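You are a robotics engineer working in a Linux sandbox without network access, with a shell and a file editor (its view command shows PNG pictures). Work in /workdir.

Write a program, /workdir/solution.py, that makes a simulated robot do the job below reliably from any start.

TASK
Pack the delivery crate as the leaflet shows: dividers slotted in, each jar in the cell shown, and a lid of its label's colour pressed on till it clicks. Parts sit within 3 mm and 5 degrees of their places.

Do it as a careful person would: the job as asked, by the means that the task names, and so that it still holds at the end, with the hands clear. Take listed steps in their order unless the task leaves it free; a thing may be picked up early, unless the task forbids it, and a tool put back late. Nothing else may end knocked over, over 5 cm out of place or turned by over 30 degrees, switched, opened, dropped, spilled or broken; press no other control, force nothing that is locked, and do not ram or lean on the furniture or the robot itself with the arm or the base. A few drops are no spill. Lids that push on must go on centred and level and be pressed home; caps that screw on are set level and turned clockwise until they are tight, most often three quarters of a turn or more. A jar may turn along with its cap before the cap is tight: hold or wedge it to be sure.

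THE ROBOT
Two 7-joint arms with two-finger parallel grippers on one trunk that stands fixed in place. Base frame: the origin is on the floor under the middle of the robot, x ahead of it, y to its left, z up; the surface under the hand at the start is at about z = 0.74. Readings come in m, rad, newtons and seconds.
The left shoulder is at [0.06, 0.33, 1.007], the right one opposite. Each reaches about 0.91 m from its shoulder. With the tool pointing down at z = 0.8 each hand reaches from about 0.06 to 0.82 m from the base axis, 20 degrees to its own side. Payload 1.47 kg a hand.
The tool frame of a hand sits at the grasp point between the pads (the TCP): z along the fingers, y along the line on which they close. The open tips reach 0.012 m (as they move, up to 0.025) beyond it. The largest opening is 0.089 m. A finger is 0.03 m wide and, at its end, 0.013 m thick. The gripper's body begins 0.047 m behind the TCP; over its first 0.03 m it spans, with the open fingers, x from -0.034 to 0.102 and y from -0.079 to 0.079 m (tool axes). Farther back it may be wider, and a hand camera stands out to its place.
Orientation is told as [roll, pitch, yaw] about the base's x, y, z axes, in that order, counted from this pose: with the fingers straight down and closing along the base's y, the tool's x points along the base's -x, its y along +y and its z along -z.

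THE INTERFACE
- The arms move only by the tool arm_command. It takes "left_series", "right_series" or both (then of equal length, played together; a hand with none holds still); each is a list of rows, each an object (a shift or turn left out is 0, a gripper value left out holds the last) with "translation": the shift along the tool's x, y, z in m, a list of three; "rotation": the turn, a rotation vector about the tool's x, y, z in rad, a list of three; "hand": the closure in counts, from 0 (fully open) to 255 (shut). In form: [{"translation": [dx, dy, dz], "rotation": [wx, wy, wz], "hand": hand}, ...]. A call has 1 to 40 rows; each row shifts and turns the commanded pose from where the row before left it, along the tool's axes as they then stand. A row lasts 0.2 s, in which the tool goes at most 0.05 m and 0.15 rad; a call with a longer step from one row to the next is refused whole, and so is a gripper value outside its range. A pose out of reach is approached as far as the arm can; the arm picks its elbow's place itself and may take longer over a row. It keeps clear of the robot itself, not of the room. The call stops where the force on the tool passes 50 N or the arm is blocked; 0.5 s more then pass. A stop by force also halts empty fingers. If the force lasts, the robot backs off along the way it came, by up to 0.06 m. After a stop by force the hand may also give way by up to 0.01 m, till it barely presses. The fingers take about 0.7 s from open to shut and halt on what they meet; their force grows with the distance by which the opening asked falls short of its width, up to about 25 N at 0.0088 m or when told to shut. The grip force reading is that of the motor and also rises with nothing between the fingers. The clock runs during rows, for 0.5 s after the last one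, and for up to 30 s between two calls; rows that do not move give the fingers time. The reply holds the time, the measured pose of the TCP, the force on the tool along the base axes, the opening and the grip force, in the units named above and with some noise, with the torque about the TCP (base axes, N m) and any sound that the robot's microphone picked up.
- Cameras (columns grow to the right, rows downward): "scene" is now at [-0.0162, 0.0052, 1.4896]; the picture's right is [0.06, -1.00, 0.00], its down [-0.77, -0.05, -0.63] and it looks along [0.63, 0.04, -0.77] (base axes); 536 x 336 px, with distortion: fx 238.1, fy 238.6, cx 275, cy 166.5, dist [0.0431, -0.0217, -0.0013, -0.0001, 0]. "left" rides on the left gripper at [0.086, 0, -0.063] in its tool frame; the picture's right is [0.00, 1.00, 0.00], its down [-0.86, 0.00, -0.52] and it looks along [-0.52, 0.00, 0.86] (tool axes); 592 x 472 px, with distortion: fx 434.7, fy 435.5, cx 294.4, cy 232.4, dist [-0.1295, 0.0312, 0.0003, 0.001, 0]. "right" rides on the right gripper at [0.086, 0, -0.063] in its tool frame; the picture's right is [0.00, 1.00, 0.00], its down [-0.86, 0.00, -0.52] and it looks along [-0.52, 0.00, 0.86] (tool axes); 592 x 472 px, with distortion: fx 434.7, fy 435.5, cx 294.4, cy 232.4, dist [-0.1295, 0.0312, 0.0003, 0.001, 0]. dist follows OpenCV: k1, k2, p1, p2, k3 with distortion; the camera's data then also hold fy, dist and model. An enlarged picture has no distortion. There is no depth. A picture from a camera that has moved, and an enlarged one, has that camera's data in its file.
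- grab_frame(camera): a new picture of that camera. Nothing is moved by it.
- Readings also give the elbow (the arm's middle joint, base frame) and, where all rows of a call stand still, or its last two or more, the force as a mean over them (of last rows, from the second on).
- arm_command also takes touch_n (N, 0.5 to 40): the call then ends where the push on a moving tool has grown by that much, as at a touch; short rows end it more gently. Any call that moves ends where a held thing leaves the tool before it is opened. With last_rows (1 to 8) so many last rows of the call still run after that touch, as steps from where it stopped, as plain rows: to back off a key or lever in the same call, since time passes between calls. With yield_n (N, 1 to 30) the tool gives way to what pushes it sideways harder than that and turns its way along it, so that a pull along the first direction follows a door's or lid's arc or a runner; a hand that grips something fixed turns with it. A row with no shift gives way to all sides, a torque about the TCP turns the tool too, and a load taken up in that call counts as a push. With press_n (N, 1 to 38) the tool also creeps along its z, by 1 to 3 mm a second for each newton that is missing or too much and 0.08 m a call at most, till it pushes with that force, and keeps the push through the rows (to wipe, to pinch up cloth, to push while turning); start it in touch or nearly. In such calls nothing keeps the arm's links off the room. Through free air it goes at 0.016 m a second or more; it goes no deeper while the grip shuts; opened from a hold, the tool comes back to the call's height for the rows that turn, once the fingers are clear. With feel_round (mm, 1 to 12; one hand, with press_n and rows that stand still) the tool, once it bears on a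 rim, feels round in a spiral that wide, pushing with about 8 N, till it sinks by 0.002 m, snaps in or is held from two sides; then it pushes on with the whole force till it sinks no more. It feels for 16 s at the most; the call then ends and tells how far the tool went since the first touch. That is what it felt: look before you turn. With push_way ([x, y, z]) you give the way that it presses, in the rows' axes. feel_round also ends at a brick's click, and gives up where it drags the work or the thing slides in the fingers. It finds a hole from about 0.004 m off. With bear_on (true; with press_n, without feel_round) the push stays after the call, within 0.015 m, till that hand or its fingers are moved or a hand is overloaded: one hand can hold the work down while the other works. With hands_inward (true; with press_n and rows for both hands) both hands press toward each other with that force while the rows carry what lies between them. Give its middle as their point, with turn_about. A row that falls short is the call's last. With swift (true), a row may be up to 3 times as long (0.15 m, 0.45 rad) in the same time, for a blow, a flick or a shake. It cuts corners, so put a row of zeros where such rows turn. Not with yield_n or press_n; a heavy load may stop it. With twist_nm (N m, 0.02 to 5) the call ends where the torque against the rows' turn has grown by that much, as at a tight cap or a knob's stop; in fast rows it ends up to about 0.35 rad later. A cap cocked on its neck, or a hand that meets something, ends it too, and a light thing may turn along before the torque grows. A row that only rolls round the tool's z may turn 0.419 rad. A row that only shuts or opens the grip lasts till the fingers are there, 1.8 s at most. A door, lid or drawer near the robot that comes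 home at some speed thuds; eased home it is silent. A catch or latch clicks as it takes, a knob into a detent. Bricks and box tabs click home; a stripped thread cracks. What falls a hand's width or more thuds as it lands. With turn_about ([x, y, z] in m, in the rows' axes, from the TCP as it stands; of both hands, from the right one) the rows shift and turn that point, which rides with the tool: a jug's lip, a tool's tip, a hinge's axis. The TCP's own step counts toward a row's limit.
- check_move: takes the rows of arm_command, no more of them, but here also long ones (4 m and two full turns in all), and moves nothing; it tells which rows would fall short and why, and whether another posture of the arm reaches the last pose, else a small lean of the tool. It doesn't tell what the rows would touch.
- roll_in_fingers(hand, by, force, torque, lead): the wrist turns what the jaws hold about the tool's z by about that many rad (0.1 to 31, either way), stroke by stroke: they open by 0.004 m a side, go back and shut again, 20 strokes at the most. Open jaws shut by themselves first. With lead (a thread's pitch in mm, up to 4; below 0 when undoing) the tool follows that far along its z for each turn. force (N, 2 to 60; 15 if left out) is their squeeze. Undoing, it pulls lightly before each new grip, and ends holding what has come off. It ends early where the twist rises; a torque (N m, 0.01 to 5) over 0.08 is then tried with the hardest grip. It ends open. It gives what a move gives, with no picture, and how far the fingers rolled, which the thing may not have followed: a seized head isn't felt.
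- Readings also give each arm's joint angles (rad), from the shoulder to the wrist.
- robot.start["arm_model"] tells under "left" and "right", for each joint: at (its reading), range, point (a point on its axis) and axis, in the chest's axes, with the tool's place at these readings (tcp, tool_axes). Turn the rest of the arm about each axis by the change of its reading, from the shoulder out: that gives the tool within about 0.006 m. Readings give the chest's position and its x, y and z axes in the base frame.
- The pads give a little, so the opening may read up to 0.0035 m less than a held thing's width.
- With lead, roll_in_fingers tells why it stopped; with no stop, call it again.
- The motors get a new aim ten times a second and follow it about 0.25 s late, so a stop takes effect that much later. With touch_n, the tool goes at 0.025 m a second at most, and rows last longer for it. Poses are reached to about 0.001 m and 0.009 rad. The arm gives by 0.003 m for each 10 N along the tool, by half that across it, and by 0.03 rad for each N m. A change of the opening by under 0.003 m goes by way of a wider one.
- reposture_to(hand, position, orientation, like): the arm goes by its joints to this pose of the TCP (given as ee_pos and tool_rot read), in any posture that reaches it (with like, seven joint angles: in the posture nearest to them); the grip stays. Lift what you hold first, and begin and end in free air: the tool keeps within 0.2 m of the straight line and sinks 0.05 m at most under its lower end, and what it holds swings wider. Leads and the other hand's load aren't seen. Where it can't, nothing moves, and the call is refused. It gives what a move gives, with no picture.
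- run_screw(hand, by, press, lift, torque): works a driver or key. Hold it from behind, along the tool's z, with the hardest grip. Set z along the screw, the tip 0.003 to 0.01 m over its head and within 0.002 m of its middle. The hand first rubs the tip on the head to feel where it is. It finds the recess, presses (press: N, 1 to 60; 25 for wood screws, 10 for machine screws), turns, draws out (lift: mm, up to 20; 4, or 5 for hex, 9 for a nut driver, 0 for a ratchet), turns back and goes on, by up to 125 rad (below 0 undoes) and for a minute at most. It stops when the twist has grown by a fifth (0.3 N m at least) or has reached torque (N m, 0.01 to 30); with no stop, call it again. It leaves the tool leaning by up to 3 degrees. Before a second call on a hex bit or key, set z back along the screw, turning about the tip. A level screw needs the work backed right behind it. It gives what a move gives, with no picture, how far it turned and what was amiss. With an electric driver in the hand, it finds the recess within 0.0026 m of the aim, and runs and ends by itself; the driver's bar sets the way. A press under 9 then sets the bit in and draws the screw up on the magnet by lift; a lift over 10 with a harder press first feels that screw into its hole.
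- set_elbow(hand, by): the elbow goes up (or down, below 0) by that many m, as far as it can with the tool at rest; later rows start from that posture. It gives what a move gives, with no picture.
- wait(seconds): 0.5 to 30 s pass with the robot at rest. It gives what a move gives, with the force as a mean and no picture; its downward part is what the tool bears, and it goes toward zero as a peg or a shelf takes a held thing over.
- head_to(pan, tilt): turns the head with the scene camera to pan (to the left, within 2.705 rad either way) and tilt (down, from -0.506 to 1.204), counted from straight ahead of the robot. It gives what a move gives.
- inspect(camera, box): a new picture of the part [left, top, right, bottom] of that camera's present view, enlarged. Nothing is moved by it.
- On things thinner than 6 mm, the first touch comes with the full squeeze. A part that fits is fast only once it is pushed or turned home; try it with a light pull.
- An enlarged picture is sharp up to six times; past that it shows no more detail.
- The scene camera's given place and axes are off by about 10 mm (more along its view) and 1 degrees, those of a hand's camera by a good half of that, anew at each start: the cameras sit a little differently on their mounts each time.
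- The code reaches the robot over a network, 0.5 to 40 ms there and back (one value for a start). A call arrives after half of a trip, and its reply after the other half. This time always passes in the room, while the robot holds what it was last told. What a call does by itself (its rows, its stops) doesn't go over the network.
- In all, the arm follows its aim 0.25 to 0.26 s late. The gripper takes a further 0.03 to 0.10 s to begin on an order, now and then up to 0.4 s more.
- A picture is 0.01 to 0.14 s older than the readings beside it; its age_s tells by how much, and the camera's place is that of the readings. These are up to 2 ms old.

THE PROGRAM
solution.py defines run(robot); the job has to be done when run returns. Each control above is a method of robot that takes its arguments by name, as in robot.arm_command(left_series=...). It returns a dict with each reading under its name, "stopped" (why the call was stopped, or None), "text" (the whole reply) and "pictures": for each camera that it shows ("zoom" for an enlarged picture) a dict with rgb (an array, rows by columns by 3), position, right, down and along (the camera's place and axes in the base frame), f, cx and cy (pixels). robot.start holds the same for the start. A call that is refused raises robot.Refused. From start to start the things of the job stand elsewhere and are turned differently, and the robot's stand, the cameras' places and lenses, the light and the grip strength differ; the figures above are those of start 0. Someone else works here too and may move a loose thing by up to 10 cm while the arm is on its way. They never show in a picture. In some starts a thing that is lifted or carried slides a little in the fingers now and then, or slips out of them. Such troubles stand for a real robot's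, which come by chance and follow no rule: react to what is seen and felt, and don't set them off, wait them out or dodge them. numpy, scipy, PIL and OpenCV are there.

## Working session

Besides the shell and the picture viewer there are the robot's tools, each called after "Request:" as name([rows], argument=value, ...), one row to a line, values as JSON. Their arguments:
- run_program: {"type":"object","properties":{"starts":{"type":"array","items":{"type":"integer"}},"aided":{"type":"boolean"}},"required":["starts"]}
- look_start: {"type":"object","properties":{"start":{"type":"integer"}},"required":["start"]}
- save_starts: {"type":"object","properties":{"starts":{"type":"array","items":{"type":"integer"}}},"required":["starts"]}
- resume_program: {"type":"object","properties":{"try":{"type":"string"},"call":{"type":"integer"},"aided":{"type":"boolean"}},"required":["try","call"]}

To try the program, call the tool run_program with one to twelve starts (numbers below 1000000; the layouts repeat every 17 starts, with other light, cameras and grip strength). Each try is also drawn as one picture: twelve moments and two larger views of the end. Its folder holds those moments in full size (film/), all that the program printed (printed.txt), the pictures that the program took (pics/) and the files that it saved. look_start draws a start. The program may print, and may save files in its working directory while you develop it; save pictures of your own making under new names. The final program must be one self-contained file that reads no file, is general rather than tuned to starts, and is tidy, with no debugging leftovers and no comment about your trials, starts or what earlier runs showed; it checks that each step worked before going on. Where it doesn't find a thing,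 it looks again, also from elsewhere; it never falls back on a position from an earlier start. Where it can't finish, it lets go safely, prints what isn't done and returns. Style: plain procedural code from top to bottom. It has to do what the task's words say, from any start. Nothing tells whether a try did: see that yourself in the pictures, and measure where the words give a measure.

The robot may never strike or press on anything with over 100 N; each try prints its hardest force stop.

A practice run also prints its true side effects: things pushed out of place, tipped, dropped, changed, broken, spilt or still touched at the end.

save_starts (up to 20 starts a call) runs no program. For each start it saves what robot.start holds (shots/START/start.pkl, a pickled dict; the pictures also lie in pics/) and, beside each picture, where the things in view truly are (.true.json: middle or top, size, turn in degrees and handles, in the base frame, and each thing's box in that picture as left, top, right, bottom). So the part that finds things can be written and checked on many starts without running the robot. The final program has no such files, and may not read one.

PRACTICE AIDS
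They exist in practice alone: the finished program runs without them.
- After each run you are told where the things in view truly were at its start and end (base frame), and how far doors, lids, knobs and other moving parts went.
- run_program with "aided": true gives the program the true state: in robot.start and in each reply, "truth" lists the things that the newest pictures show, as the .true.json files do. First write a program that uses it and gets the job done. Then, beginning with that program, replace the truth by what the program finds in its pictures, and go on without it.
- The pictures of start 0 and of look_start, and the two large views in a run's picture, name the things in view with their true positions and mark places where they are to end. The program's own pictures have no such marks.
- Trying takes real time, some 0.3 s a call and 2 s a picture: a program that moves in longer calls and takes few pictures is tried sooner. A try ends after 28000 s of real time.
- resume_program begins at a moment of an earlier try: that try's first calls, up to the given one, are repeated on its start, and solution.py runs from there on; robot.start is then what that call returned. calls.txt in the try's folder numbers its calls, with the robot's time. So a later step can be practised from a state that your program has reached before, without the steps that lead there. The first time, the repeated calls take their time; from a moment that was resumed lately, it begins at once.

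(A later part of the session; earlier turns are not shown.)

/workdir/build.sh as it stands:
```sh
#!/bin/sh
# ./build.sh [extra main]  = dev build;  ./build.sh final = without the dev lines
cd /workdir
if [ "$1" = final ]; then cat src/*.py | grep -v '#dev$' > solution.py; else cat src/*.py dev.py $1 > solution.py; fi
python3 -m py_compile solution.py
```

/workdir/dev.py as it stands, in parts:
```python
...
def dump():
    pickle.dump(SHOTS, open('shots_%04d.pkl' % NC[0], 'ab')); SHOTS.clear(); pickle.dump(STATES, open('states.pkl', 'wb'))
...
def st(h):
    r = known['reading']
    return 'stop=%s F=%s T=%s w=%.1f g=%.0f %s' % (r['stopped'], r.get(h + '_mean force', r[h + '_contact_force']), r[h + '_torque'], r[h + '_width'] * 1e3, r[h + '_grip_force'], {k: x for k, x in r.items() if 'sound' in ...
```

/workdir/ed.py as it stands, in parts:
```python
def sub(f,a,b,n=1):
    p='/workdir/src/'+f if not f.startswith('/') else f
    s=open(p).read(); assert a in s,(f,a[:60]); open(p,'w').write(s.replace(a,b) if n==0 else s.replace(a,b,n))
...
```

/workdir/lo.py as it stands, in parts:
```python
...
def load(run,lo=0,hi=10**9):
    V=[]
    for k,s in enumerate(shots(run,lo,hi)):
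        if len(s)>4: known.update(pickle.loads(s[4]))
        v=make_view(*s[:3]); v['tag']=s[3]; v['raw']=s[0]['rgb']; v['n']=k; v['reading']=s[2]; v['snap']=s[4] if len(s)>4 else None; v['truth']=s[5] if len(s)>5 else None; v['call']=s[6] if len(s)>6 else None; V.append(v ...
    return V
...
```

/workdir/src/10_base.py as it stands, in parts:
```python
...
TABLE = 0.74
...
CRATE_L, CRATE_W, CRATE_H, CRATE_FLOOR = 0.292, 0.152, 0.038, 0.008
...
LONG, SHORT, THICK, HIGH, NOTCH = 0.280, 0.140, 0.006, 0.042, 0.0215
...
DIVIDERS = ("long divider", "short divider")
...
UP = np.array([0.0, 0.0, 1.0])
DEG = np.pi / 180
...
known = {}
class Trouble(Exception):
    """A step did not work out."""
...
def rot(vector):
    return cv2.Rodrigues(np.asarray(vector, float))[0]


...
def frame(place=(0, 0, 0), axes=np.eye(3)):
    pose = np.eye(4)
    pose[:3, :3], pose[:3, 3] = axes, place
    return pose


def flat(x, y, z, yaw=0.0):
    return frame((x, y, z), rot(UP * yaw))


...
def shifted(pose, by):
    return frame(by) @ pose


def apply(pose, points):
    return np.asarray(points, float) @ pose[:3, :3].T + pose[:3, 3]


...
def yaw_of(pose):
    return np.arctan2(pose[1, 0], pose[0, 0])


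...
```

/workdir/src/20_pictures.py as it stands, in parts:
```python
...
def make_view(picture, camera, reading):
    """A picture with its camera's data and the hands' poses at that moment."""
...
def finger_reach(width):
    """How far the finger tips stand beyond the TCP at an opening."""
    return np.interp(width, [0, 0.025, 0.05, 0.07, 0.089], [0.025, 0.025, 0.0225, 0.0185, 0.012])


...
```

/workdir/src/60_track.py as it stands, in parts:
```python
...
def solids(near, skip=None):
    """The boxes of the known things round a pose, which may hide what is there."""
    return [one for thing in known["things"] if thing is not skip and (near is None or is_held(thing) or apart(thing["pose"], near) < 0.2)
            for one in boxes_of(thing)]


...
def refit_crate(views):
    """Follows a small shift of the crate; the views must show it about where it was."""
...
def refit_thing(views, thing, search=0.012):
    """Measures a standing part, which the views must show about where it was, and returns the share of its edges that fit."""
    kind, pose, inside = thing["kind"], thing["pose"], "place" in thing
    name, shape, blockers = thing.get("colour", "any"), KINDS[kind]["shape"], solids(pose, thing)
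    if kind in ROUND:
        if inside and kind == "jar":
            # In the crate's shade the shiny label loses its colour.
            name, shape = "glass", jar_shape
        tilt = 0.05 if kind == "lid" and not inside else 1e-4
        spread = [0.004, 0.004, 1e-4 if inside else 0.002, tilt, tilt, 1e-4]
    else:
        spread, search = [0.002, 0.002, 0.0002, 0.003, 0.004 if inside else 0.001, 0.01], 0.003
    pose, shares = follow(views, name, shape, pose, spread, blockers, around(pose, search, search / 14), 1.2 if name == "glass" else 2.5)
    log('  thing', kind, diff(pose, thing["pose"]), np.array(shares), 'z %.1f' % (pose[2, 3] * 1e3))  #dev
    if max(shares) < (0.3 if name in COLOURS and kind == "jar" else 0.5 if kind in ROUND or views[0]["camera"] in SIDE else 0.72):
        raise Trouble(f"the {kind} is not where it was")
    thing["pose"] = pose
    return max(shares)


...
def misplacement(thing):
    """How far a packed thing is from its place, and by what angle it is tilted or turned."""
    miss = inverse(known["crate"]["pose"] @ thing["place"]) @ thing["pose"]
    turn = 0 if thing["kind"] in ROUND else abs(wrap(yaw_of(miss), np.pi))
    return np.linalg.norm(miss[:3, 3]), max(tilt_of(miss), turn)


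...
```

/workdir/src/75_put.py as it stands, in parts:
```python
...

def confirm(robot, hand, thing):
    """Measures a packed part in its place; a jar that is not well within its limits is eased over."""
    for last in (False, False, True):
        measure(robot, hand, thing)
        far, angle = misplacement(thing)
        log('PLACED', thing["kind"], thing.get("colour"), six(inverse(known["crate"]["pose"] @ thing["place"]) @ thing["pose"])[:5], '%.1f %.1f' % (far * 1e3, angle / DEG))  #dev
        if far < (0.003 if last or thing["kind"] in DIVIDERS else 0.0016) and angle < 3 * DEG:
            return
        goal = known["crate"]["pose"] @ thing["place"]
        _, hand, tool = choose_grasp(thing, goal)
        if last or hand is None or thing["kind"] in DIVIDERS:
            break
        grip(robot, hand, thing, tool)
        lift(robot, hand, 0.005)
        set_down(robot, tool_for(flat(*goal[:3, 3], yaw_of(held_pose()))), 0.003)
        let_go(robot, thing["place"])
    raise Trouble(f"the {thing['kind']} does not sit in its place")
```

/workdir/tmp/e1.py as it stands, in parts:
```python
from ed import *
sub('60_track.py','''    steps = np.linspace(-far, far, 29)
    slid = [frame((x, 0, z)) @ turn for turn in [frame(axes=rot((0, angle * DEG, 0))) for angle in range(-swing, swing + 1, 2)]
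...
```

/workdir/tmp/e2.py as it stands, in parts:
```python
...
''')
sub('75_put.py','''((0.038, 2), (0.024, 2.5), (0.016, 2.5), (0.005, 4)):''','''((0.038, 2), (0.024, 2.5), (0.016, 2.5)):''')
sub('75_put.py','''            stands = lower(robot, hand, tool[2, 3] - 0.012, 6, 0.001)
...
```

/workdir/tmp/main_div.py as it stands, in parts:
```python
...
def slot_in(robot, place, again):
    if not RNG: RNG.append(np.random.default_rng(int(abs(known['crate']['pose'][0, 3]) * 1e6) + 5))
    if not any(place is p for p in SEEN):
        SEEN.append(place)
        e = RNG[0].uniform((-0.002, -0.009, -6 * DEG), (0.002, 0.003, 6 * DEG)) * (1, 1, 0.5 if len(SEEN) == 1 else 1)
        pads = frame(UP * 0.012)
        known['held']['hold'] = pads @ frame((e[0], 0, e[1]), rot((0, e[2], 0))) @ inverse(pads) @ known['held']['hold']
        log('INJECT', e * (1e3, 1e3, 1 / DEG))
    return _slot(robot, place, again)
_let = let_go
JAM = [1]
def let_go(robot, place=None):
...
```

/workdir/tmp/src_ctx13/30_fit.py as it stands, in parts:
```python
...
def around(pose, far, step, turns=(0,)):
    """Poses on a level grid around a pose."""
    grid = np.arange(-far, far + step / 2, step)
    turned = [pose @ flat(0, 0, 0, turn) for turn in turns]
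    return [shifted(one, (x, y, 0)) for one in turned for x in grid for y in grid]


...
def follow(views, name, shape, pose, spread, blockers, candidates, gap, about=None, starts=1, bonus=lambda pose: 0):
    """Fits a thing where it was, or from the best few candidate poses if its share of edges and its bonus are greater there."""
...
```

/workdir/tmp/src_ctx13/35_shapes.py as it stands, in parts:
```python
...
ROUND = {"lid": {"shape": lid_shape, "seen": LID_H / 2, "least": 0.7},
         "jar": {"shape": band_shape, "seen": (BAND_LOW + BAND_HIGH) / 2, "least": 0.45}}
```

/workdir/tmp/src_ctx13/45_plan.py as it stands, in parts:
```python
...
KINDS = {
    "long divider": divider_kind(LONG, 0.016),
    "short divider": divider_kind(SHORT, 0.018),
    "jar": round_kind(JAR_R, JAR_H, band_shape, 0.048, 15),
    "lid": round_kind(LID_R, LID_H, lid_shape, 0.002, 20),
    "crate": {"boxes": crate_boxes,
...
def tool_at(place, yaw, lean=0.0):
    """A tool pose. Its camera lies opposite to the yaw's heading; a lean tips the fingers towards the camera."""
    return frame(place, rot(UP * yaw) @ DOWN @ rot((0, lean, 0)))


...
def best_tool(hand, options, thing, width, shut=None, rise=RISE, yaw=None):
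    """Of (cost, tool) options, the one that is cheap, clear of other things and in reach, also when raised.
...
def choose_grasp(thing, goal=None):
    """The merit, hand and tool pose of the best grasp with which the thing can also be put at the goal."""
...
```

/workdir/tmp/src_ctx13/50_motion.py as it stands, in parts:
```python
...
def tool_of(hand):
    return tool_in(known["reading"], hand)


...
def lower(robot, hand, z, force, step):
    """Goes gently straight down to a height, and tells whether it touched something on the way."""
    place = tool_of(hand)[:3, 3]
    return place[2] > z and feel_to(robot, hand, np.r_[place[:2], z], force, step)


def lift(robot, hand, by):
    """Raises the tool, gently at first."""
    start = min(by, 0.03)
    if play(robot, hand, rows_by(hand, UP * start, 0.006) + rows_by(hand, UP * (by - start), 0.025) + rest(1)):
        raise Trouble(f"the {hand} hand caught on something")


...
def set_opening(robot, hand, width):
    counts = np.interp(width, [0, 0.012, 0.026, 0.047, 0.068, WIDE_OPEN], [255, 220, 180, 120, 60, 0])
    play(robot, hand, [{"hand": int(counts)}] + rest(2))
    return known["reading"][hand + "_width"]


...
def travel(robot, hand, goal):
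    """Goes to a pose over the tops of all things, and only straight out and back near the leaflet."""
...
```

```bash
cd /workdir && for s in 0 13; do echo == $s; tail -32 runs/035_start$s/log.txt | cut -c1-170 | grep -v crate; done; grep -h "JAMTEST" -A4 runs/035_*/log.txt | grep -E "JAMTEST|draw" | cut -c1-150; grep -c TROUBLE runs/035_*/log.txt; grep -h " floor " runs/035_*/log.txt | cut -c1-60 | tr '\n' ';' | sed -E 's/ +[0-9.]+ #[0-9]+ +floor//g; s/stop=[^;]*//g'
```

```text
== 0
 362.2 #177   draw [ 0.23  0.01 -0.18] [0.03, -0.01, 0.0]
 364.5 #178   draw [0.05 0.21 0.03] [0.0, 0.01, -0.03]
 366.8 #179   draw [-0.21  0.16 -0.22] [-0.02, 0.02, 0.01]
 369.1 #180   draw [ 0.13 -0.02 -0.19] [-0.02, 0.03, 0.01]
 377.0 #184    stay [0.67] 0.44
 377.0 #184    moved [ 0.06  0.75  3.05  1.86 -0.03 -0.01] [0.85] [0.67] 0.54
 377.0 #184    moved [-0.06 -0.38  0.67 -0.83  0.01 -0.02] [0.85] [0.85] 0.53
 377.0 #184   held [-3.26  0.    3.8   0.01  2.56 -0.03] [0.85]
 396.3 #193   try 0.0 0 [ 0.4   0.47 44.55 -0.05  0.09 -0.18]
 399.5 #195    at 0.038 [ 0.2   0.17 37.35] False -0.01 F=[-0.04, 0.11, -0.24] T=[-0.02, 0.
 403.9 #197    at 0.024 [ 0.5   0.17 24.45] False -0.03 F=[-0.29, -0.48, -0.26] T=[-0.01, 0
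 407.5 #199    at 0.016 [ 0.5  -0.13 16.85] False -0.00 F=[-0.45, -0.33, -0.01] T=[0.02, 0.
 411.9 #200    floor [0.6  0.37 1.85] stop=stopped in row 20 (right hand): the force on the tool changed by as much as was asked; the commanded pose now lies on the row's
 419.5 #206   thing short divider [-0.03  0.09 -0.   -0.03 -0.05  0.11] [0.86 0.87] z 748.0
 419.5 #206 PLACED short divider None [ 0.57  0.69  0.06  0.08 -0.05] 0.9 0.1
 423.8 #208   thing short divider [-0.3   0.3  -0.   -0.   -0.03  0.13] [0.87] z 745.6
 423.8 #208 grasp short divider None right [754.46 -96.3  792.71] lean 30 yaw -90 room 6.5
 432.7 #212   thing short divider [-0.38 -0.26  0.02 -0.   -0.06  0.28] [0.9] z 745.6
 440.0 #216   shut [0.53 0.1  0.36] stop=None F=[0.07, 0.05, 0.12] T=[-0.03, -0.01, 0.04] w=6.0 g=24 
 442.6 #217 INJECT [ 1.79 -0.27 -5.91]
 451.4 #222   try 0.0 0 [-0.46 -0.03 44.9  -0.1  -0.06  0.09]
 454.6 #224    at 0.038 [-0.36 -0.13 37.5 ] False -0.01 F=[0.03, 0.21, -0.33] T=[0.02, 0.01
 459.0 #226    at 0.024 [-1.26  0.37 24.4 ] False -0.01 F=[0.18, 0.13, -0.22] T=[0.04, 0.01
 462.4 #228    at 0.016 [-0.46  0.17 15.9 ] False -0.00 F=[-0.34, -0.14, -0.29] T=[0.03, 0.
 466.0 #229    floor [-0.36  0.17  4.2 ] stop=stopped in row 15 (right hand): the force on the tool changed by as much as was asked; the commanded pose now lies on the ro
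 467.3 #230    floor [-0.36  0.17  4.2 ] stop=stopped in row 4 (right hand): the force on the tool changed by as much as was asked; the commanded pose now lies on the row
 475.7 #236   thing short divider [-1.79  0.33  0.06 -0.02  0.03  0.  ] [0.9  0.46] z 748.1
 475.7 #236 PLACED short divider None [-2.13  0.63  0.13 -0.05 -0.03] 2.2 0.0
== 13
 383.1 #188   draw [ 0.14 -0.14 -0.08] [-0.03, 0.03, -0.03]
 385.5 #189   draw [-0.12 -0.17 -0.19] [-0.02, 0.02, 0.0]
 387.8 #190   draw [ 0.18  0.09 -0.01] [0.0, 0.05, -0.01]
 390.1 #191   draw [-0.27 -0.15 -0.15] [-0.01, 0.01, 0.04]
 398.2 #195    stay [0.54] 0.16
 398.2 #195    moved [ 0.13 -2.53 -9.9  -8.91 -0.31  0.02] [0.96] [0.54] 0.38
 398.2 #195    moved [ 0.03  0.1  -0.4   0.7   0.03  0.04] [0.96] [0.96] 0.38
 398.2 #195   held [  4.29   0.05 -12.52   0.02  -7.33   0.04] [0.96]
 415.7 #201   try 0.0 0 [-0.17 -0.29 44.57 -0.05  0.07 -0.07]
 419.0 #203    at 0.038 [-0.37 -0.69 37.17] False -0.00 F=[-0.28, -0.08, -0.17] T=[-0.04, 0
 423.3 #205    at 0.024 [-0.57  0.01 25.77] False 0.05 F=[0.77, 0.08, -0.31] T=[0.03, -0.0
 427.4 #207    at 0.016 [-0.77  0.21 15.37] False -0.01 F=[0.4, 0.0, -0.43] T=[-0.01, 0.01,
 431.7 #208    floor [-1.17  0.61 -0.33] stop=stopped in row 19 (right hand): the force on the tool changed by as much as was asked; the commanded pose now lies on the ro
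 439.3 #214   thing short divider [ 0.18  0.1   0.04 -0.07  0.01 -0.01] [0.83 0.87] z 748.0
 439.3 #214 PLACED short divider None [-0.87  0.25  0.1   0.01  0.11] 0.9 0.2
 445.5 #216   thing short divider [-0.33 -0.1  -0.02 -0.02 -0.07  0.09] [0.88] z 745.7
 445.5 #216 grasp short divider None right [700.87 -95.67 788.69] lean 0 yaw -99 room 5.9
 454.4 #220   thing short divider [-0.27  0.67 -0.02  0.03  0.19  0.31] [0.93] z 745.7
 462.1 #224   shut [0.37 0.62 0.17] stop=None F=[-0.02, 0.05, -0.27] T=[-0.01, -0.01, 0.0] w=6.2 g=27 
 464.7 #225 INJECT [ 1.96  1.39 -5.97]
 474.3 #232   try 0.0 0 [-0.3   0.38 44.82  0.06  0.06 -0.05]
 477.6 #234    at 0.038 [-0.3  -0.42 37.82] False 0.00 F=[0.06, -0.06, -0.41] T=[0.01, 0.0
 482.1 #236    at 0.024 [-0.1  -0.02 25.02] False -0.02 F=[0.05, 0.22, -0.41] T=[0.01, 0.02
 485.8 #238    at 0.016 [ 0.9  -0.22 16.02] False 0.01 F=[-0.02, -0.12, -0.18] T=[0.0, -0.
 489.4 #239    floor [1.2  0.48 2.82] stop=stopped in row 16 (right hand): the force on the tool changed by as much as was asked; the commanded pose now lies on the row's
 490.6 #240    floor [-0.   -0.12  2.72] stop=stopped in row 3 (right hand): the force on the tool changed by as much as was asked; the commanded pose now lies on the row
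 498.3 #246   thing short divider [-1.33 -0.1   0.07  0.04 -0.02 -0.29] [0.54 0.72] z 748.1
 498.3 #246 PLACED short divider None [-1.54 -0.68  0.13 -0.03 -0.07] 1.7 0.5
 273.9 #127 JAMTEST -3.059014837155707 stop=None F=[-0.03, -1.69, -0.29] T=[-0.11, 0.05, -0.03] w=5.8 g=24 
 276.2 #128   draw [-0.4   0.07 -0.06] [0.04, 0.0, -0.01]
 278.5 #129   draw [-0.06  0.11 -0.03] [-0.01, 0.02, -0.01]
 280.8 #130   draw [-0.05  0.13 -0.22] [-0.06, 0.02, -0.02]
 283.1 #131   draw [-0.05 -0.12 -0.05] [-0.01, 0.0, 0.02]
 283.1 #132 JAMTEST free True [('delive', [0.5, -0.057, 0.759], 0)]
 266.3 #122 JAMTEST -5.834011348595277 stop=None F=[-0.09, -1.33, -0.91] T=[-0.32, 0.06, -0.01] w=6.1 g=24 
 268.6 #123   draw [ 0.01  0.99 -1.77] [-0.07, 0.13, -0.03]
 271.5 #125 JAMTEST free False [('delive', [0.52, -0.048, 0.759], 0)]
 285.6 #132 JAMTEST 4.639496010927152 stop=None F=[-0.55, 0.5, -0.8] T=[0.19, 0.09, 0.07] w=6.2 g=20 
 287.9 #133   draw [ 0.    0.12 -3.6 ] [0.29, 0.12, 0.01]
 290.9 #135 JAMTEST free False [('delive', [0.511, -0.056, 0.759], 0)]
 325.3 #154 JAMTEST -6.835192754525124 stop=None F=[0.09, -1.25, -0.54] T=[-0.41, -0.08, -0.07] w=6.4 g=28 
 327.6 #155   draw [-0.18 -0.04 -2.11] [-0.09, 0.13, -0.13]
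 330.4 #157 JAMTEST free False [('delive', [0.447, -0.06, 0.76], 0)]
 289.1 #136 JAMTEST 4.623006549292846 stop=None F=[-0.51, 0.23, -1.36] T=[-0.17, -0.01, 0.01] w=6.0 g=23 
 291.4 #137   draw [ 0.05  0.04 -2.  ] [-0.11, -0.07, 0.02]
 294.3 #139 JAMTEST free False [('delive', [0.508, -0.008, 0.759], 0)]
 280.7 #124 JAMTEST -3.2226846458211456 stop=None F=[-0.15, 1.72, -0.51] T=[0.07, 0.02, 0.05] w=5.9 g=27 
 283.0 #125   draw [ 0.16  0.21 -0.04] [-0.01, 0.03, 0.03]
 285.3 #126   draw [ 0.15  0.23 -0.19] [0.0, 0.01, -0.02]
 287.6 #127   draw [ 0.05  0.12 -0.44] [0.02, 0.01, -0.02]
 289.9 #128   draw [ 0.01  0.11 -0.07] [0.0, 0.03, 0.0]
 289.9 #129 JAMTEST free True [('delive', [0.467, 0.039, 0.759], 0)]
 279.2 #126 JAMTEST -4.770250917659153 stop=None F=[-0.7, 0.02, -1.37] T=[0.16, -0.05, 0.07] w=6.1 g=27 
 281.5 #127   draw [-0.17  0.02 -3.7 ] [0.25, 0.11, -0.01]
 284.3 #129 JAMTEST free False [('delive', [0.524, 0.04, 0.759], 0)]
 278.9 #118 JAMTEST -3.189518857273153 stop=None F=[-0.04, -1.23, -0.25] T=[0.01, 0.01, -0.02] w=6.0 g=27 
 281.3 #119   draw [ 0.29 -2.39  0.21] [-0.06, -0.01, 0.04]
 283.6 #120   draw [-0.31 -0.49 -0.25] [0.02, 0.03, 0.01]
 286.0 #121   draw [ 0.06 -0.07 -0.25] [0.02, 0.04, 0.02]
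 288.3 #122   draw [ 0.02  0.21 -0.14] [-0.01, 0.0, -0.02]
 288.3 #123 JAMTEST free True [('delive', [0.518, -0.056, 0.759], 0)]
runs/035_start0/log.txt:0
runs/035_start1/log.txt:0
runs/035_start12/log.txt:0
runs/035_start13/log.txt:0
runs/035_start2/log.txt:0
runs/035_start5/log.txt:0
runs/035_start7/log.txt:0
runs/035_start9/log.txt:0
 [0.09 0.38 0.39] ; [0.84 0.31 4.76] ; [1.04 0.51 1.46] ; [ 0.85 -0.11  1.52] ; [0.6  0.37 1.85] ; [-0.36  0.17  4.2 ] ; [-0.36  0.17  4.2 ] ; [ 0.16  0.17 -0.32] ; [0.09 0.05 2.86] ; [-0.01  0.15  2.86] ; [-0.46  0.51  0.96] ; [-0.34  0.21  1.  ] ; [ 0.78 -0.41  0.25] ; [-0.63 -0.08  8.76] ; [-0.63  0.12  8.66] ; [ 0.19 -0.05  0.08] ; [0.79 0.14 0.5 ] ; [-0.44 -1.13  0.21] ; [-0.54  0.49 -0.18] ; [-1.17  0.61 -0.33] ; [1.2  0.48 2.82] ; [-0.   -0.12  2.72] ; [ 0.73 -0.08  1.14] ; [ 0.38  0.13 -0.41] ; [-0.27 -0.04  0.04] ; [ 0.75  0.27 15.57] ; [ 0.95  0.07 15.87] ; [ 0.75 -0.16 -0.27] ; [ 0.27  0.01 10.77] ; [ 0.37  0.31 10.67] ; [ 0.32 -0.4   1.38] ; [0.32 0.27 1.49] ; [-0.58 -0.34  5.63] ; [-0.78 -0.14  5.23] ; [-1.1  -0.14  4.13] ; [-1.5   0.16  4.13] ; [-0.02 -0.74 -0.22] ; [0.55 0.06 3.41] ; [0.35 0.16 3.41] ; [ 0.34 -0.03  2.68] ; [ 0.04 -0.03  2.68] ; [0.16 0.6  0.47] ; [ 0.19 -0.43  7.25] ; [ 0.39 -0.03  7.25] ; [ 0.15 -0.32 -0.34] ; [-0.15 -0.19 -0.11] ; [ 0.12 -0.    0.01] ; [-0.36  0.   -0.43] ;
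```

```bash
cd /workdir && sed -n 1,125p src/45_plan.py; sed -n 160,200p src/45_plan.py; grep -n "def choose_pin" -A22 src/45_plan.py; grep -n "def choose_viewpoint" -A22 src/45_plan.py
```

```text
# ---------------------------------------------------------------- choosing poses for the hands

def rim_points(length, width, z, corner=0.0):
    corners = [(-length / 2, -width / 2, z), (length / 2, -width / 2, z), (length / 2, width / 2, z), (-length / 2, width / 2, z)]
    points = np.vstack([line(a, b, UP, 0.005, 0)[:, :3] for a, b in zip(corners, corners[1:] + corners)])
    inner = np.array([length / 2 - corner, width / 2 - corner, z])
    core = np.clip(points, -inner, inner)
    return core + corner * unit(points - core)


def round_points(radius, high):
    rings = [(radius, z) for z in np.linspace(0, high, int(high / 0.012) + 2)] + [(radius / 2, 0), (radius / 2, high)]
    return np.vstack([arc(min(r, NECK_R) if z > NECK_Z else r, z, 0, 2 * np.pi, 0, 0, int(1200 * r))[:, :3] for r, z in rings])


def divider_kind(length, tips):
    boxes = functools.partial(divider_boxes, length)
    return {"boxes": boxes, "points": points_in(boxes(np.eye(4)), 0.009), "shape": divider_shape(length),
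            "size": (length, THICK, HIGH), "tips": tips, "lean": 45}


def round_kind(radius, high, shape, tips, lean):
    return {"boxes": functools.partial(round_boxes, radius, high), "points": round_points(radius, high), "shape": shape,
            "size": (2 * radius, 2 * radius, high), "tips": tips, "lean": lean}


# For each kind of thing: the boxes that may hide what is behind it, and points on it that the hands keep clear of.
# For the parts also: their shape in pictures, their size, the height of the finger tips above their foot,
# and how far the hand may lean while putting them in place.
KINDS = {
    "long divider": divider_kind(LONG, 0.016),
    "short divider": divider_kind(SHORT, 0.018),
    "jar": round_kind(JAR_R, JAR_H, band_shape, 0.048, 15),
    "lid": round_kind(LID_R, LID_H, lid_shape, 0.002, 20),
    "crate": {"boxes": crate_boxes,
              "points": np.vstack([rim_points(CRATE_L - inset, CRATE_W - inset, z)
                                   for inset in (0, 2 * (WALL + LINER)) for z in (CRATE_H / 2, CRATE_H)])},
    "tray": {"boxes": lambda pose: [],
             "points": np.vstack([rim_points(TRAY_L - inset, TRAY_W - inset, TRAY_H, 0.015) for inset in (0, 0.012)])},
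    "rack": {"boxes": lambda pose: [], "points": points_in(rack_boxes(np.eye(4)), 0.011)},
    "leaflet": {"boxes": leaflet_boxes, "points": points_in(leaflet_boxes(np.eye(4)), 0.012)},
}


def obstacles(near, skip):
    """Points on the known things round a pose, and where the fingers have met something."""
    points = [apply(thing["pose"], KINDS[thing["kind"]]["points"]) for thing in known["things"] if thing is not skip]
    points = np.vstack(points + known["felt"])
    return points[np.linalg.norm(points[:, :2] - near[:2, 3], axis=1) < 0.35]


def clearance(tool, points, width, shut=None):
    """How far a hand stays from the nearest of the points, up to ROOM; below zero if it meets them or the table."""
    near, least = apply(inverse(tool), points), ROOM
    near = near[(np.abs(near[:, :2]) < 0.115).all(1)]
    for k, (pose, half) in enumerate(hand_boxes(np.eye(4), width, shut=shut)):
        # The finger tips come down gently and may graze what a part rests on.
        middle = pose[:3, 3] - UP * (0.002 if k >= 4 else 0)
        if apply(tool, middle)[2] - np.abs(tool[2, :3]) @ half < TABLE + (0 if k >= 4 else ROOM):
            return -1.0
        beyond = np.abs(near - middle) - half
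        least = np.min(np.linalg.norm(beyond.clip(0), axis=1) + beyond.max(1).clip(None, 0), initial=least)
    return least


def tool_at(place, yaw, lean=0.0):
    """A tool pose. Its camera lies opposite to the yaw's heading; a lean tips the fingers towards the camera."""
    return frame(place, rot(UP * yaw) @ DOWN @ rot((0, lean, 0)))


def tip_and_yaw(hand, tool):
    """A tool's turn, split into the tipping of its axis and the yaw that the wrist has wound up."""
    axis = np.cross(-UP, tool[:3, 2])
    tip = unit(axis) * tipping(tool)
    middle = SIDE[hand] * 160 * DEG
    return tip, middle + wrap(yaw_of(rot(-tip) @ tool[:3, :3] @ DOWN) - middle)


def tipping(tool):
    """The angle between a tool's axis and straight down."""
    return np.pi - tilt_of(tool)


def stretch(hand, tool):
    """How far the arm's wrist is from its shoulder with the tool at a pose."""
    way = apply(tool, (0, 0, -0.247)) - SHOULDER[hand]
    along = way @ tool[:3, 2]
    return np.hypot(along, np.sqrt(way @ way - along ** 2) - 0.076)


def best_tool(hand, options, thing, width, shut=None, rise=RISE, yaw=None):
    """Of (cost, tool) options, the one that is cheap, clear of other things and in reach, also when raised.

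    Returns its merit and the tool; the tool is None if no option will do.
    """
    points, best = obstacles(options[0][1], thing), (-np.inf, None)
    for cost, tool in options:
        wound = tip_and_yaw(hand, tool)[1]
        reach = max(stretch(hand, shifted(tool, UP * up)) for up in (0, rise))
        cost += 0.01 * sum(apart(tool, missed) < 0.06 and np.abs(tool - missed)[:3, :3].max() < 0.25 for missed in known["missed"][hand])
        cost += 0.003 * reach + 0.0004 * abs(wound - (SIDE[hand] * 135 * DEG if yaw is None else yaw))
        if ROOM - cost > best[0] and 0.25 < reach < 0.638 and abs(SIDE[hand] * wound - 160 * DEG) < 135 * DEG:
            room = clearance(tool, points, width, shut)
            if room > 0.001 and room - cost > best[0]:
                best = (room - cost, tool)
    return best


def to_take(width):
    """The fingers' opening for going round a thing of this width."""
    return max(width + 0.012, 0.022)


def to_leave(width):
    """The fingers' opening for drawing off it."""
    return max(width + 0.009, 0.016)


def turns_of(kind):
    """The turns about its own z that leave a part as it is."""
    return np.arange(0, 360, 7.5 if kind in ROUND else 180) * DEG


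def stance(kind, pose):
    """How a part lies: "standing", "upside down" or "lying", a frame under it whose z points up through it, and
            elif lean > 0:
                # Only the lower corner of a leaning finger tip grips a flat divider, so it must not be beyond the end.
                places = [(cost, place) for cost, place in places if place @ heading(turn) < end + 0.001]
        for cost, place in places:
            tool = base @ tool_at(place + UP * (tips + 0.015 * np.sin(lean)), turn, lean) @ frame(-UP * finger_reach(width))
            options.append((cost + 0.008 * tipping(tool), tool))
    return options


def choose_grasp(thing, goal=None):
    """The merit, hand and tool pose of the best grasp with which the thing can also be put at the goal."""
    kind, best = thing["kind"], (-np.inf, None, None)
    name, _, (_, width, _) = stance(kind, thing["pose"])
    if goal is not None and name != "standing":
        return best
    for lean in np.arange(0, 61 if goal is None else KINDS[kind]["lean"] + 1, 5) * DEG:
        taking = grasps(kind, thing["pose"], lean, goal is None)
        for hand in SIDE:
            # A divider that lies flat is best passed on with its upper edge towards the other hand.
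            options = [(cost + 0.004 * (SIDE[hand] * tool[:3, 1] @ thing["pose"][:3, 2] < -0.5), tool) for cost, tool in taking]
            merit, tool = best_tool(hand, options, thing, to_take(width), width)
            if goal is not None and merit + ROOM > best[0]:
                merit += best_tool(hand, grasps(kind, goal, lean), thing, to_leave(width), width, goal_rise(goal))[0]
            elif goal is not None:
                continue
            if merit > best[0]:
                best = (merit, hand, tool)
    return best


def goal_rise(goal):
    """How far above a goal the thing for it is carried."""
    return max(TABLE + RISE - goal[2, 3], 0.04)


def choose_placing(goal):
    """The tool pose that sets the held thing at a goal, turned as suits the hand; None if there is none."""
    hand, thing, hold, width = (known["held"][key] for key in ("hand", "thing", "hold", "width"))
    options = [(0, goal @ flat(0, 0, 0, turn) @ inverse(hold)) for turn in turns_of(thing["kind"])]
    if tipping(options[0][1]) > 70 * DEG:
        return None
286:def choose_pin(hand):
287-    """The tool pose at which a hand's shut finger tips would hold down the tray next to the other hand; or None."""
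288-    other = tool_of(OTHER[hand])
289-    spots = [spot for spot in tray_spots(0.03) if apart(spot, other) < 0.16]
290-    beside = np.vstack([points_in(hand_boxes(shifted(other, -UP * up), WIDE_OPEN, 0.01), 0.01) for up in (-0.04, 0, 0.07)])
291-    options = []
292-    for spot, lean in itertools.product(spots, (0, 0.4, 0.7, 0.9)):
293-        place = spot[:3, 3] + UP * (0.004 + 0.015 * np.sin(lean))
294-        tool = tool_at(place, np.arctan2(*(SHOULDER[hand] - place)[1::-1]), lean) @ frame(-UP * finger_reach(0))
295-        if stretch(hand, tool) < 0.64 and clearance(tool, beside, 0) > 0.001:
296-            options.append((0.2 * apart(spot, other), tool))
297-    return best_tool(hand, options, None, 0, rise=0.07)[1] if options else None
298-
299-
300-def tray_spots(margin):
301-    """Places all over the trays' floors, this far or farther from their edges."""
302-    half = np.array([TRAY_L, TRAY_W]) / 2 - margin
303-    return [frame(place) for tray in things_of("tray") for place in apply(tray["pose"], level_grid(-half, half, 0.015, TRAY_FLOOR).reshape(-1, 3))]
304-
305-
306-def viewpoint(hand, target, yaw, lean, distance):
307-    """A tool pose whose camera has the target in the part of its picture that the fingers leave free."""
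308-    tool = tool_at((0, 0, 0), SIDE[hand] * yaw * DEG, lean * DEG)
312:def choose_viewpoint(hand, thing, yaw):
313-    """A tool pose from which the hand's camera sees a thing aslant, with as little as may be in the way."""
314-    target = thing["pose"][:3, 3] + UP * (ROUND[thing["kind"]]["seen"] if thing["kind"] in ROUND else HIGH)
315-    blockers, options = solids(thing["pose"], thing), []
316-    for turn, (lean, distance, cost) in itertools.product(range(30, 300, 15), ((-12, 0.25, 0), (0, 0.25, 0.002), (62, 0.31, 0.004))):
317-        tool = viewpoint(hand, target, turn, lean, distance)
318-        eye = apply(tool, CAMERA_AT)
319-        near = target + [JAR_R * heading(np.arctan2(*(eye - target)[1::-1]) + aside) - UP * 0.005 for aside in (-0.9, 0, 0.9)]
320-        options.append((cost + 0.006 * hidden(near, eye, blockers).mean(), tool))
321-    return best_tool(hand, options, None, WIDE_OPEN, rise=0, yaw=yaw)[1]
322-
323-
```

```bash
cd /workdir && cat > tmp/e3.py <<'EOF'
from ed import *
sub('60_track.py','''    name, shape, blockers = thing.get("colour", "any"), KINDS[kind]["shape"], solids(pose, thing)
    if kind in ROUND:
        if inside and kind == "jar":''','''    name, shape, blockers, raised = thing.get("colour", "any"), KINDS[kind]["shape"], solids(pose, thing), []
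    if kind in ROUND:
        if inside and kind == "jar":''')
sub('60_track.py','''0.004 if inside else 0.001, 0.01], 0.003
    pose, shares = follow(views, name, shape, pose, spread, blockers, around(pose, search, search / 14), 1.2 if name == "glass" else 2.5)
''','''0.004 if inside else 0.001, 0.01], 0.003
        if inside:
            # It may be wedged in its slots with one end up, or both.
            pose, ends = flat(*pose[:2, 3], TABLE + CRATE_FLOOR, yaw_of(pose)), np.arange(0, 0.031, 0.001)
            raised = [pose @ frame(UP * (a + b) / 2, rot((0, (a - b) / KINDS[kind]["size"][0], 0))) for a in ends for b in ends]
    pose, shares = follow(views, name, shape, pose, spread, blockers, around(pose, search, search / 14) + raised,
                          1.2 if name == "glass" else 2.5, starts=4 if raised else 1)
''')
sub('75_put.py','''def confirm(robot, hand, thing):
    """Measures a packed part in its place; a jar that is not well within its limits is eased over."""''','''def press_down(robot, hand, thing):
    """Presses with shut fingers on the higher end of a divider that is wedged in its slots."""
    ends = apply(thing["pose"], [(s * (KINDS[thing["kind"]]["size"][0] / 2 - 0.025), 0, HIGH) for s in (-1, 1)])
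    above = ends[ends[:, 2].argmax()] + UP * (finger_reach(0) + 0.015)
    tool = best_tool(hand, [(0, tool_at(above, yaw * DEG)) for yaw in range(0, 360, 15)], thing, 0, rise=0.05)[1]
    if tool is None:
        raise Trouble("the divider cannot be pressed down")
    travel(robot, hand, shifted(tool, UP * 0.05))
    set_opening(robot, hand, 0)
    lower(robot, hand, TABLE + CRATE_FLOOR + HIGH + finger_reach(0) - 0.005, 10, 0.002)
    log('  pressed down', (tool_of(hand)[2, 3] - finger_reach(0)) * 1e3, st(hand))  #dev
    lift(robot, hand, 0.06)


def confirm(robot, hand, thing):
    """Measures a packed part in its place; a divider that stands high is pressed down, a jar near its limits is eased over."""''')
sub('75_put.py','''        goal = known["crate"]["pose"] @ thing["place"]
        _, hand, tool = choose_grasp(thing, goal)
        if last or hand is None or thing["kind"] in DIVIDERS:
            break
''','''        if thing["kind"] in DIVIDERS and not last:
            press_down(robot, hand, thing)
            continue
        goal = known["crate"]["pose"] @ thing["place"]
        _, hand, tool = choose_grasp(thing, goal)
        if last or hand is None:
            break
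''')
EOF
PYTHONPATH=. python3 tmp/e3.py; cat > tmp/mkafter.py <<'EOF'
exec(open("lo.py").read())
out=[]
for d in sorted(glob.glob('runs/035_*')+glob.glob('runs/027_*')+glob.glob('runs/026_*')):
    run=d.split('/')[1]; last=None
    for f in sorted(glob.glob(d+'/shots_*.pkl'))[:4]:
        fh=open(f,'rb')
        while fh.peek(1):
            for s in pickle.load(fh):
                if s[3]=='after' and s[1]=='scene' and last is not None and last[3]=='after':
                    k=pickle.loads(s[4])
                    P=[t for t in k['things'] if 'place' in t]
                    if all(t['kind'] in DIVIDERS for t in P): out.append((run,last,s))
                last=s
pickle.dump(out,open('tmp/after.pkl','wb')); print(len(out))
EOF
python3 tmp/mkafter.py; cat > tmp/bench2.py <<'EOF'
exec(open("lo.py").read())
def log(*a): pass
D=pickle.load(open('tmp/after.pkl','rb')); res=[]; t0=time.time()
for n,(run,a,s) in enumerate(D):
    if n%2!=int(sys.argv[1]): continue
    known.update(pickle.loads(s[4])); known['reading']=s[2]
    V=[make_view(dict(x[0],rgb=cv2.imdecode(np.frombuffer(x[0]['rgb'],np.uint8),1)),x[1],x[2]) for x in (a,s)]
    P=[t for t in known['things'] if 'place' in t]
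    th=min(P,key=lambda t:(t['kind']=='long divider',-t['place'][0,3]))
    try:
        refit_crate(V); sh=refit_thing(V,th); far,ang=misplacement(th)
    except Trouble as e: print(run,s[6],e); continue
    tr=None
    if s[5]: tr=min([t for t in s[5] if t['name']==th['kind']],key=lambda t:np.linalg.norm(np.array(t['centre'][:2])-th['pose'][:2,3]))
    res.append((far*1e3,ang/DEG,sh))
    if far>0.0017 or (tr and tr['centre'][2]>0.77): print(run,s[6],th['kind'],'%.1f %.1f %.2f'%res[-1],'z %.1f'%(th['pose'][2,3]*1e3),tr and (tr['centre'],tr['tilt'],tr['foot_top_z']))
print(len(res),np.median(res,0),np.min(res,0),'%.1f s each'%((time.time()-t0)/len(res)))
EOF
export OMP_NUM_THREADS=1 OPENBLAS_NUM_THREADS=1; (python3 tmp/bench2.py 0 > tmp/b0.txt 2>&1 &  python3 tmp/bench2.py 1 > tmp/b1.txt 2>&1; wait); cat tmp/b0.txt tmp/b1.txt
```

```text
128
64 [0.64 0.1  0.96] [0.1  0.02 0.85] 2.0 s each
035_start0 236 short divider 9.7 4.5 0.92 z 757.5 ([0.499, -0.126, 0.777], 6, [0.748, 0.805])
035_start13 246 short divider 11.0 7.4 0.87 z 758.9 ([0.447, -0.13, 0.777], 6, [0.749, 0.805])
64 [0.7  0.11 0.95] [0.1  0.02 0.82] 1.8 s each
```

```bash
cd /workdir && sed -e 's/^JAM = \[1\]/JAM = []/' -e "s/^        pads = frame(UP \* 0.012)/        e[2] = RNG[0].choice([-1, -1, 1]) * RNG[0].uniform(5, 8) * DEG * (0.55 if len(SEEN) == 1 else 1); e[0] = -0.02 * e[2] * RNG[0].uniform(0.5, 1.3)\n        pads = frame(UP * 0.012)/" tmp/main_div.py > tmp/main_div2.py; ./build.sh tmp/main_div2.py
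```

```text
(no output)
```

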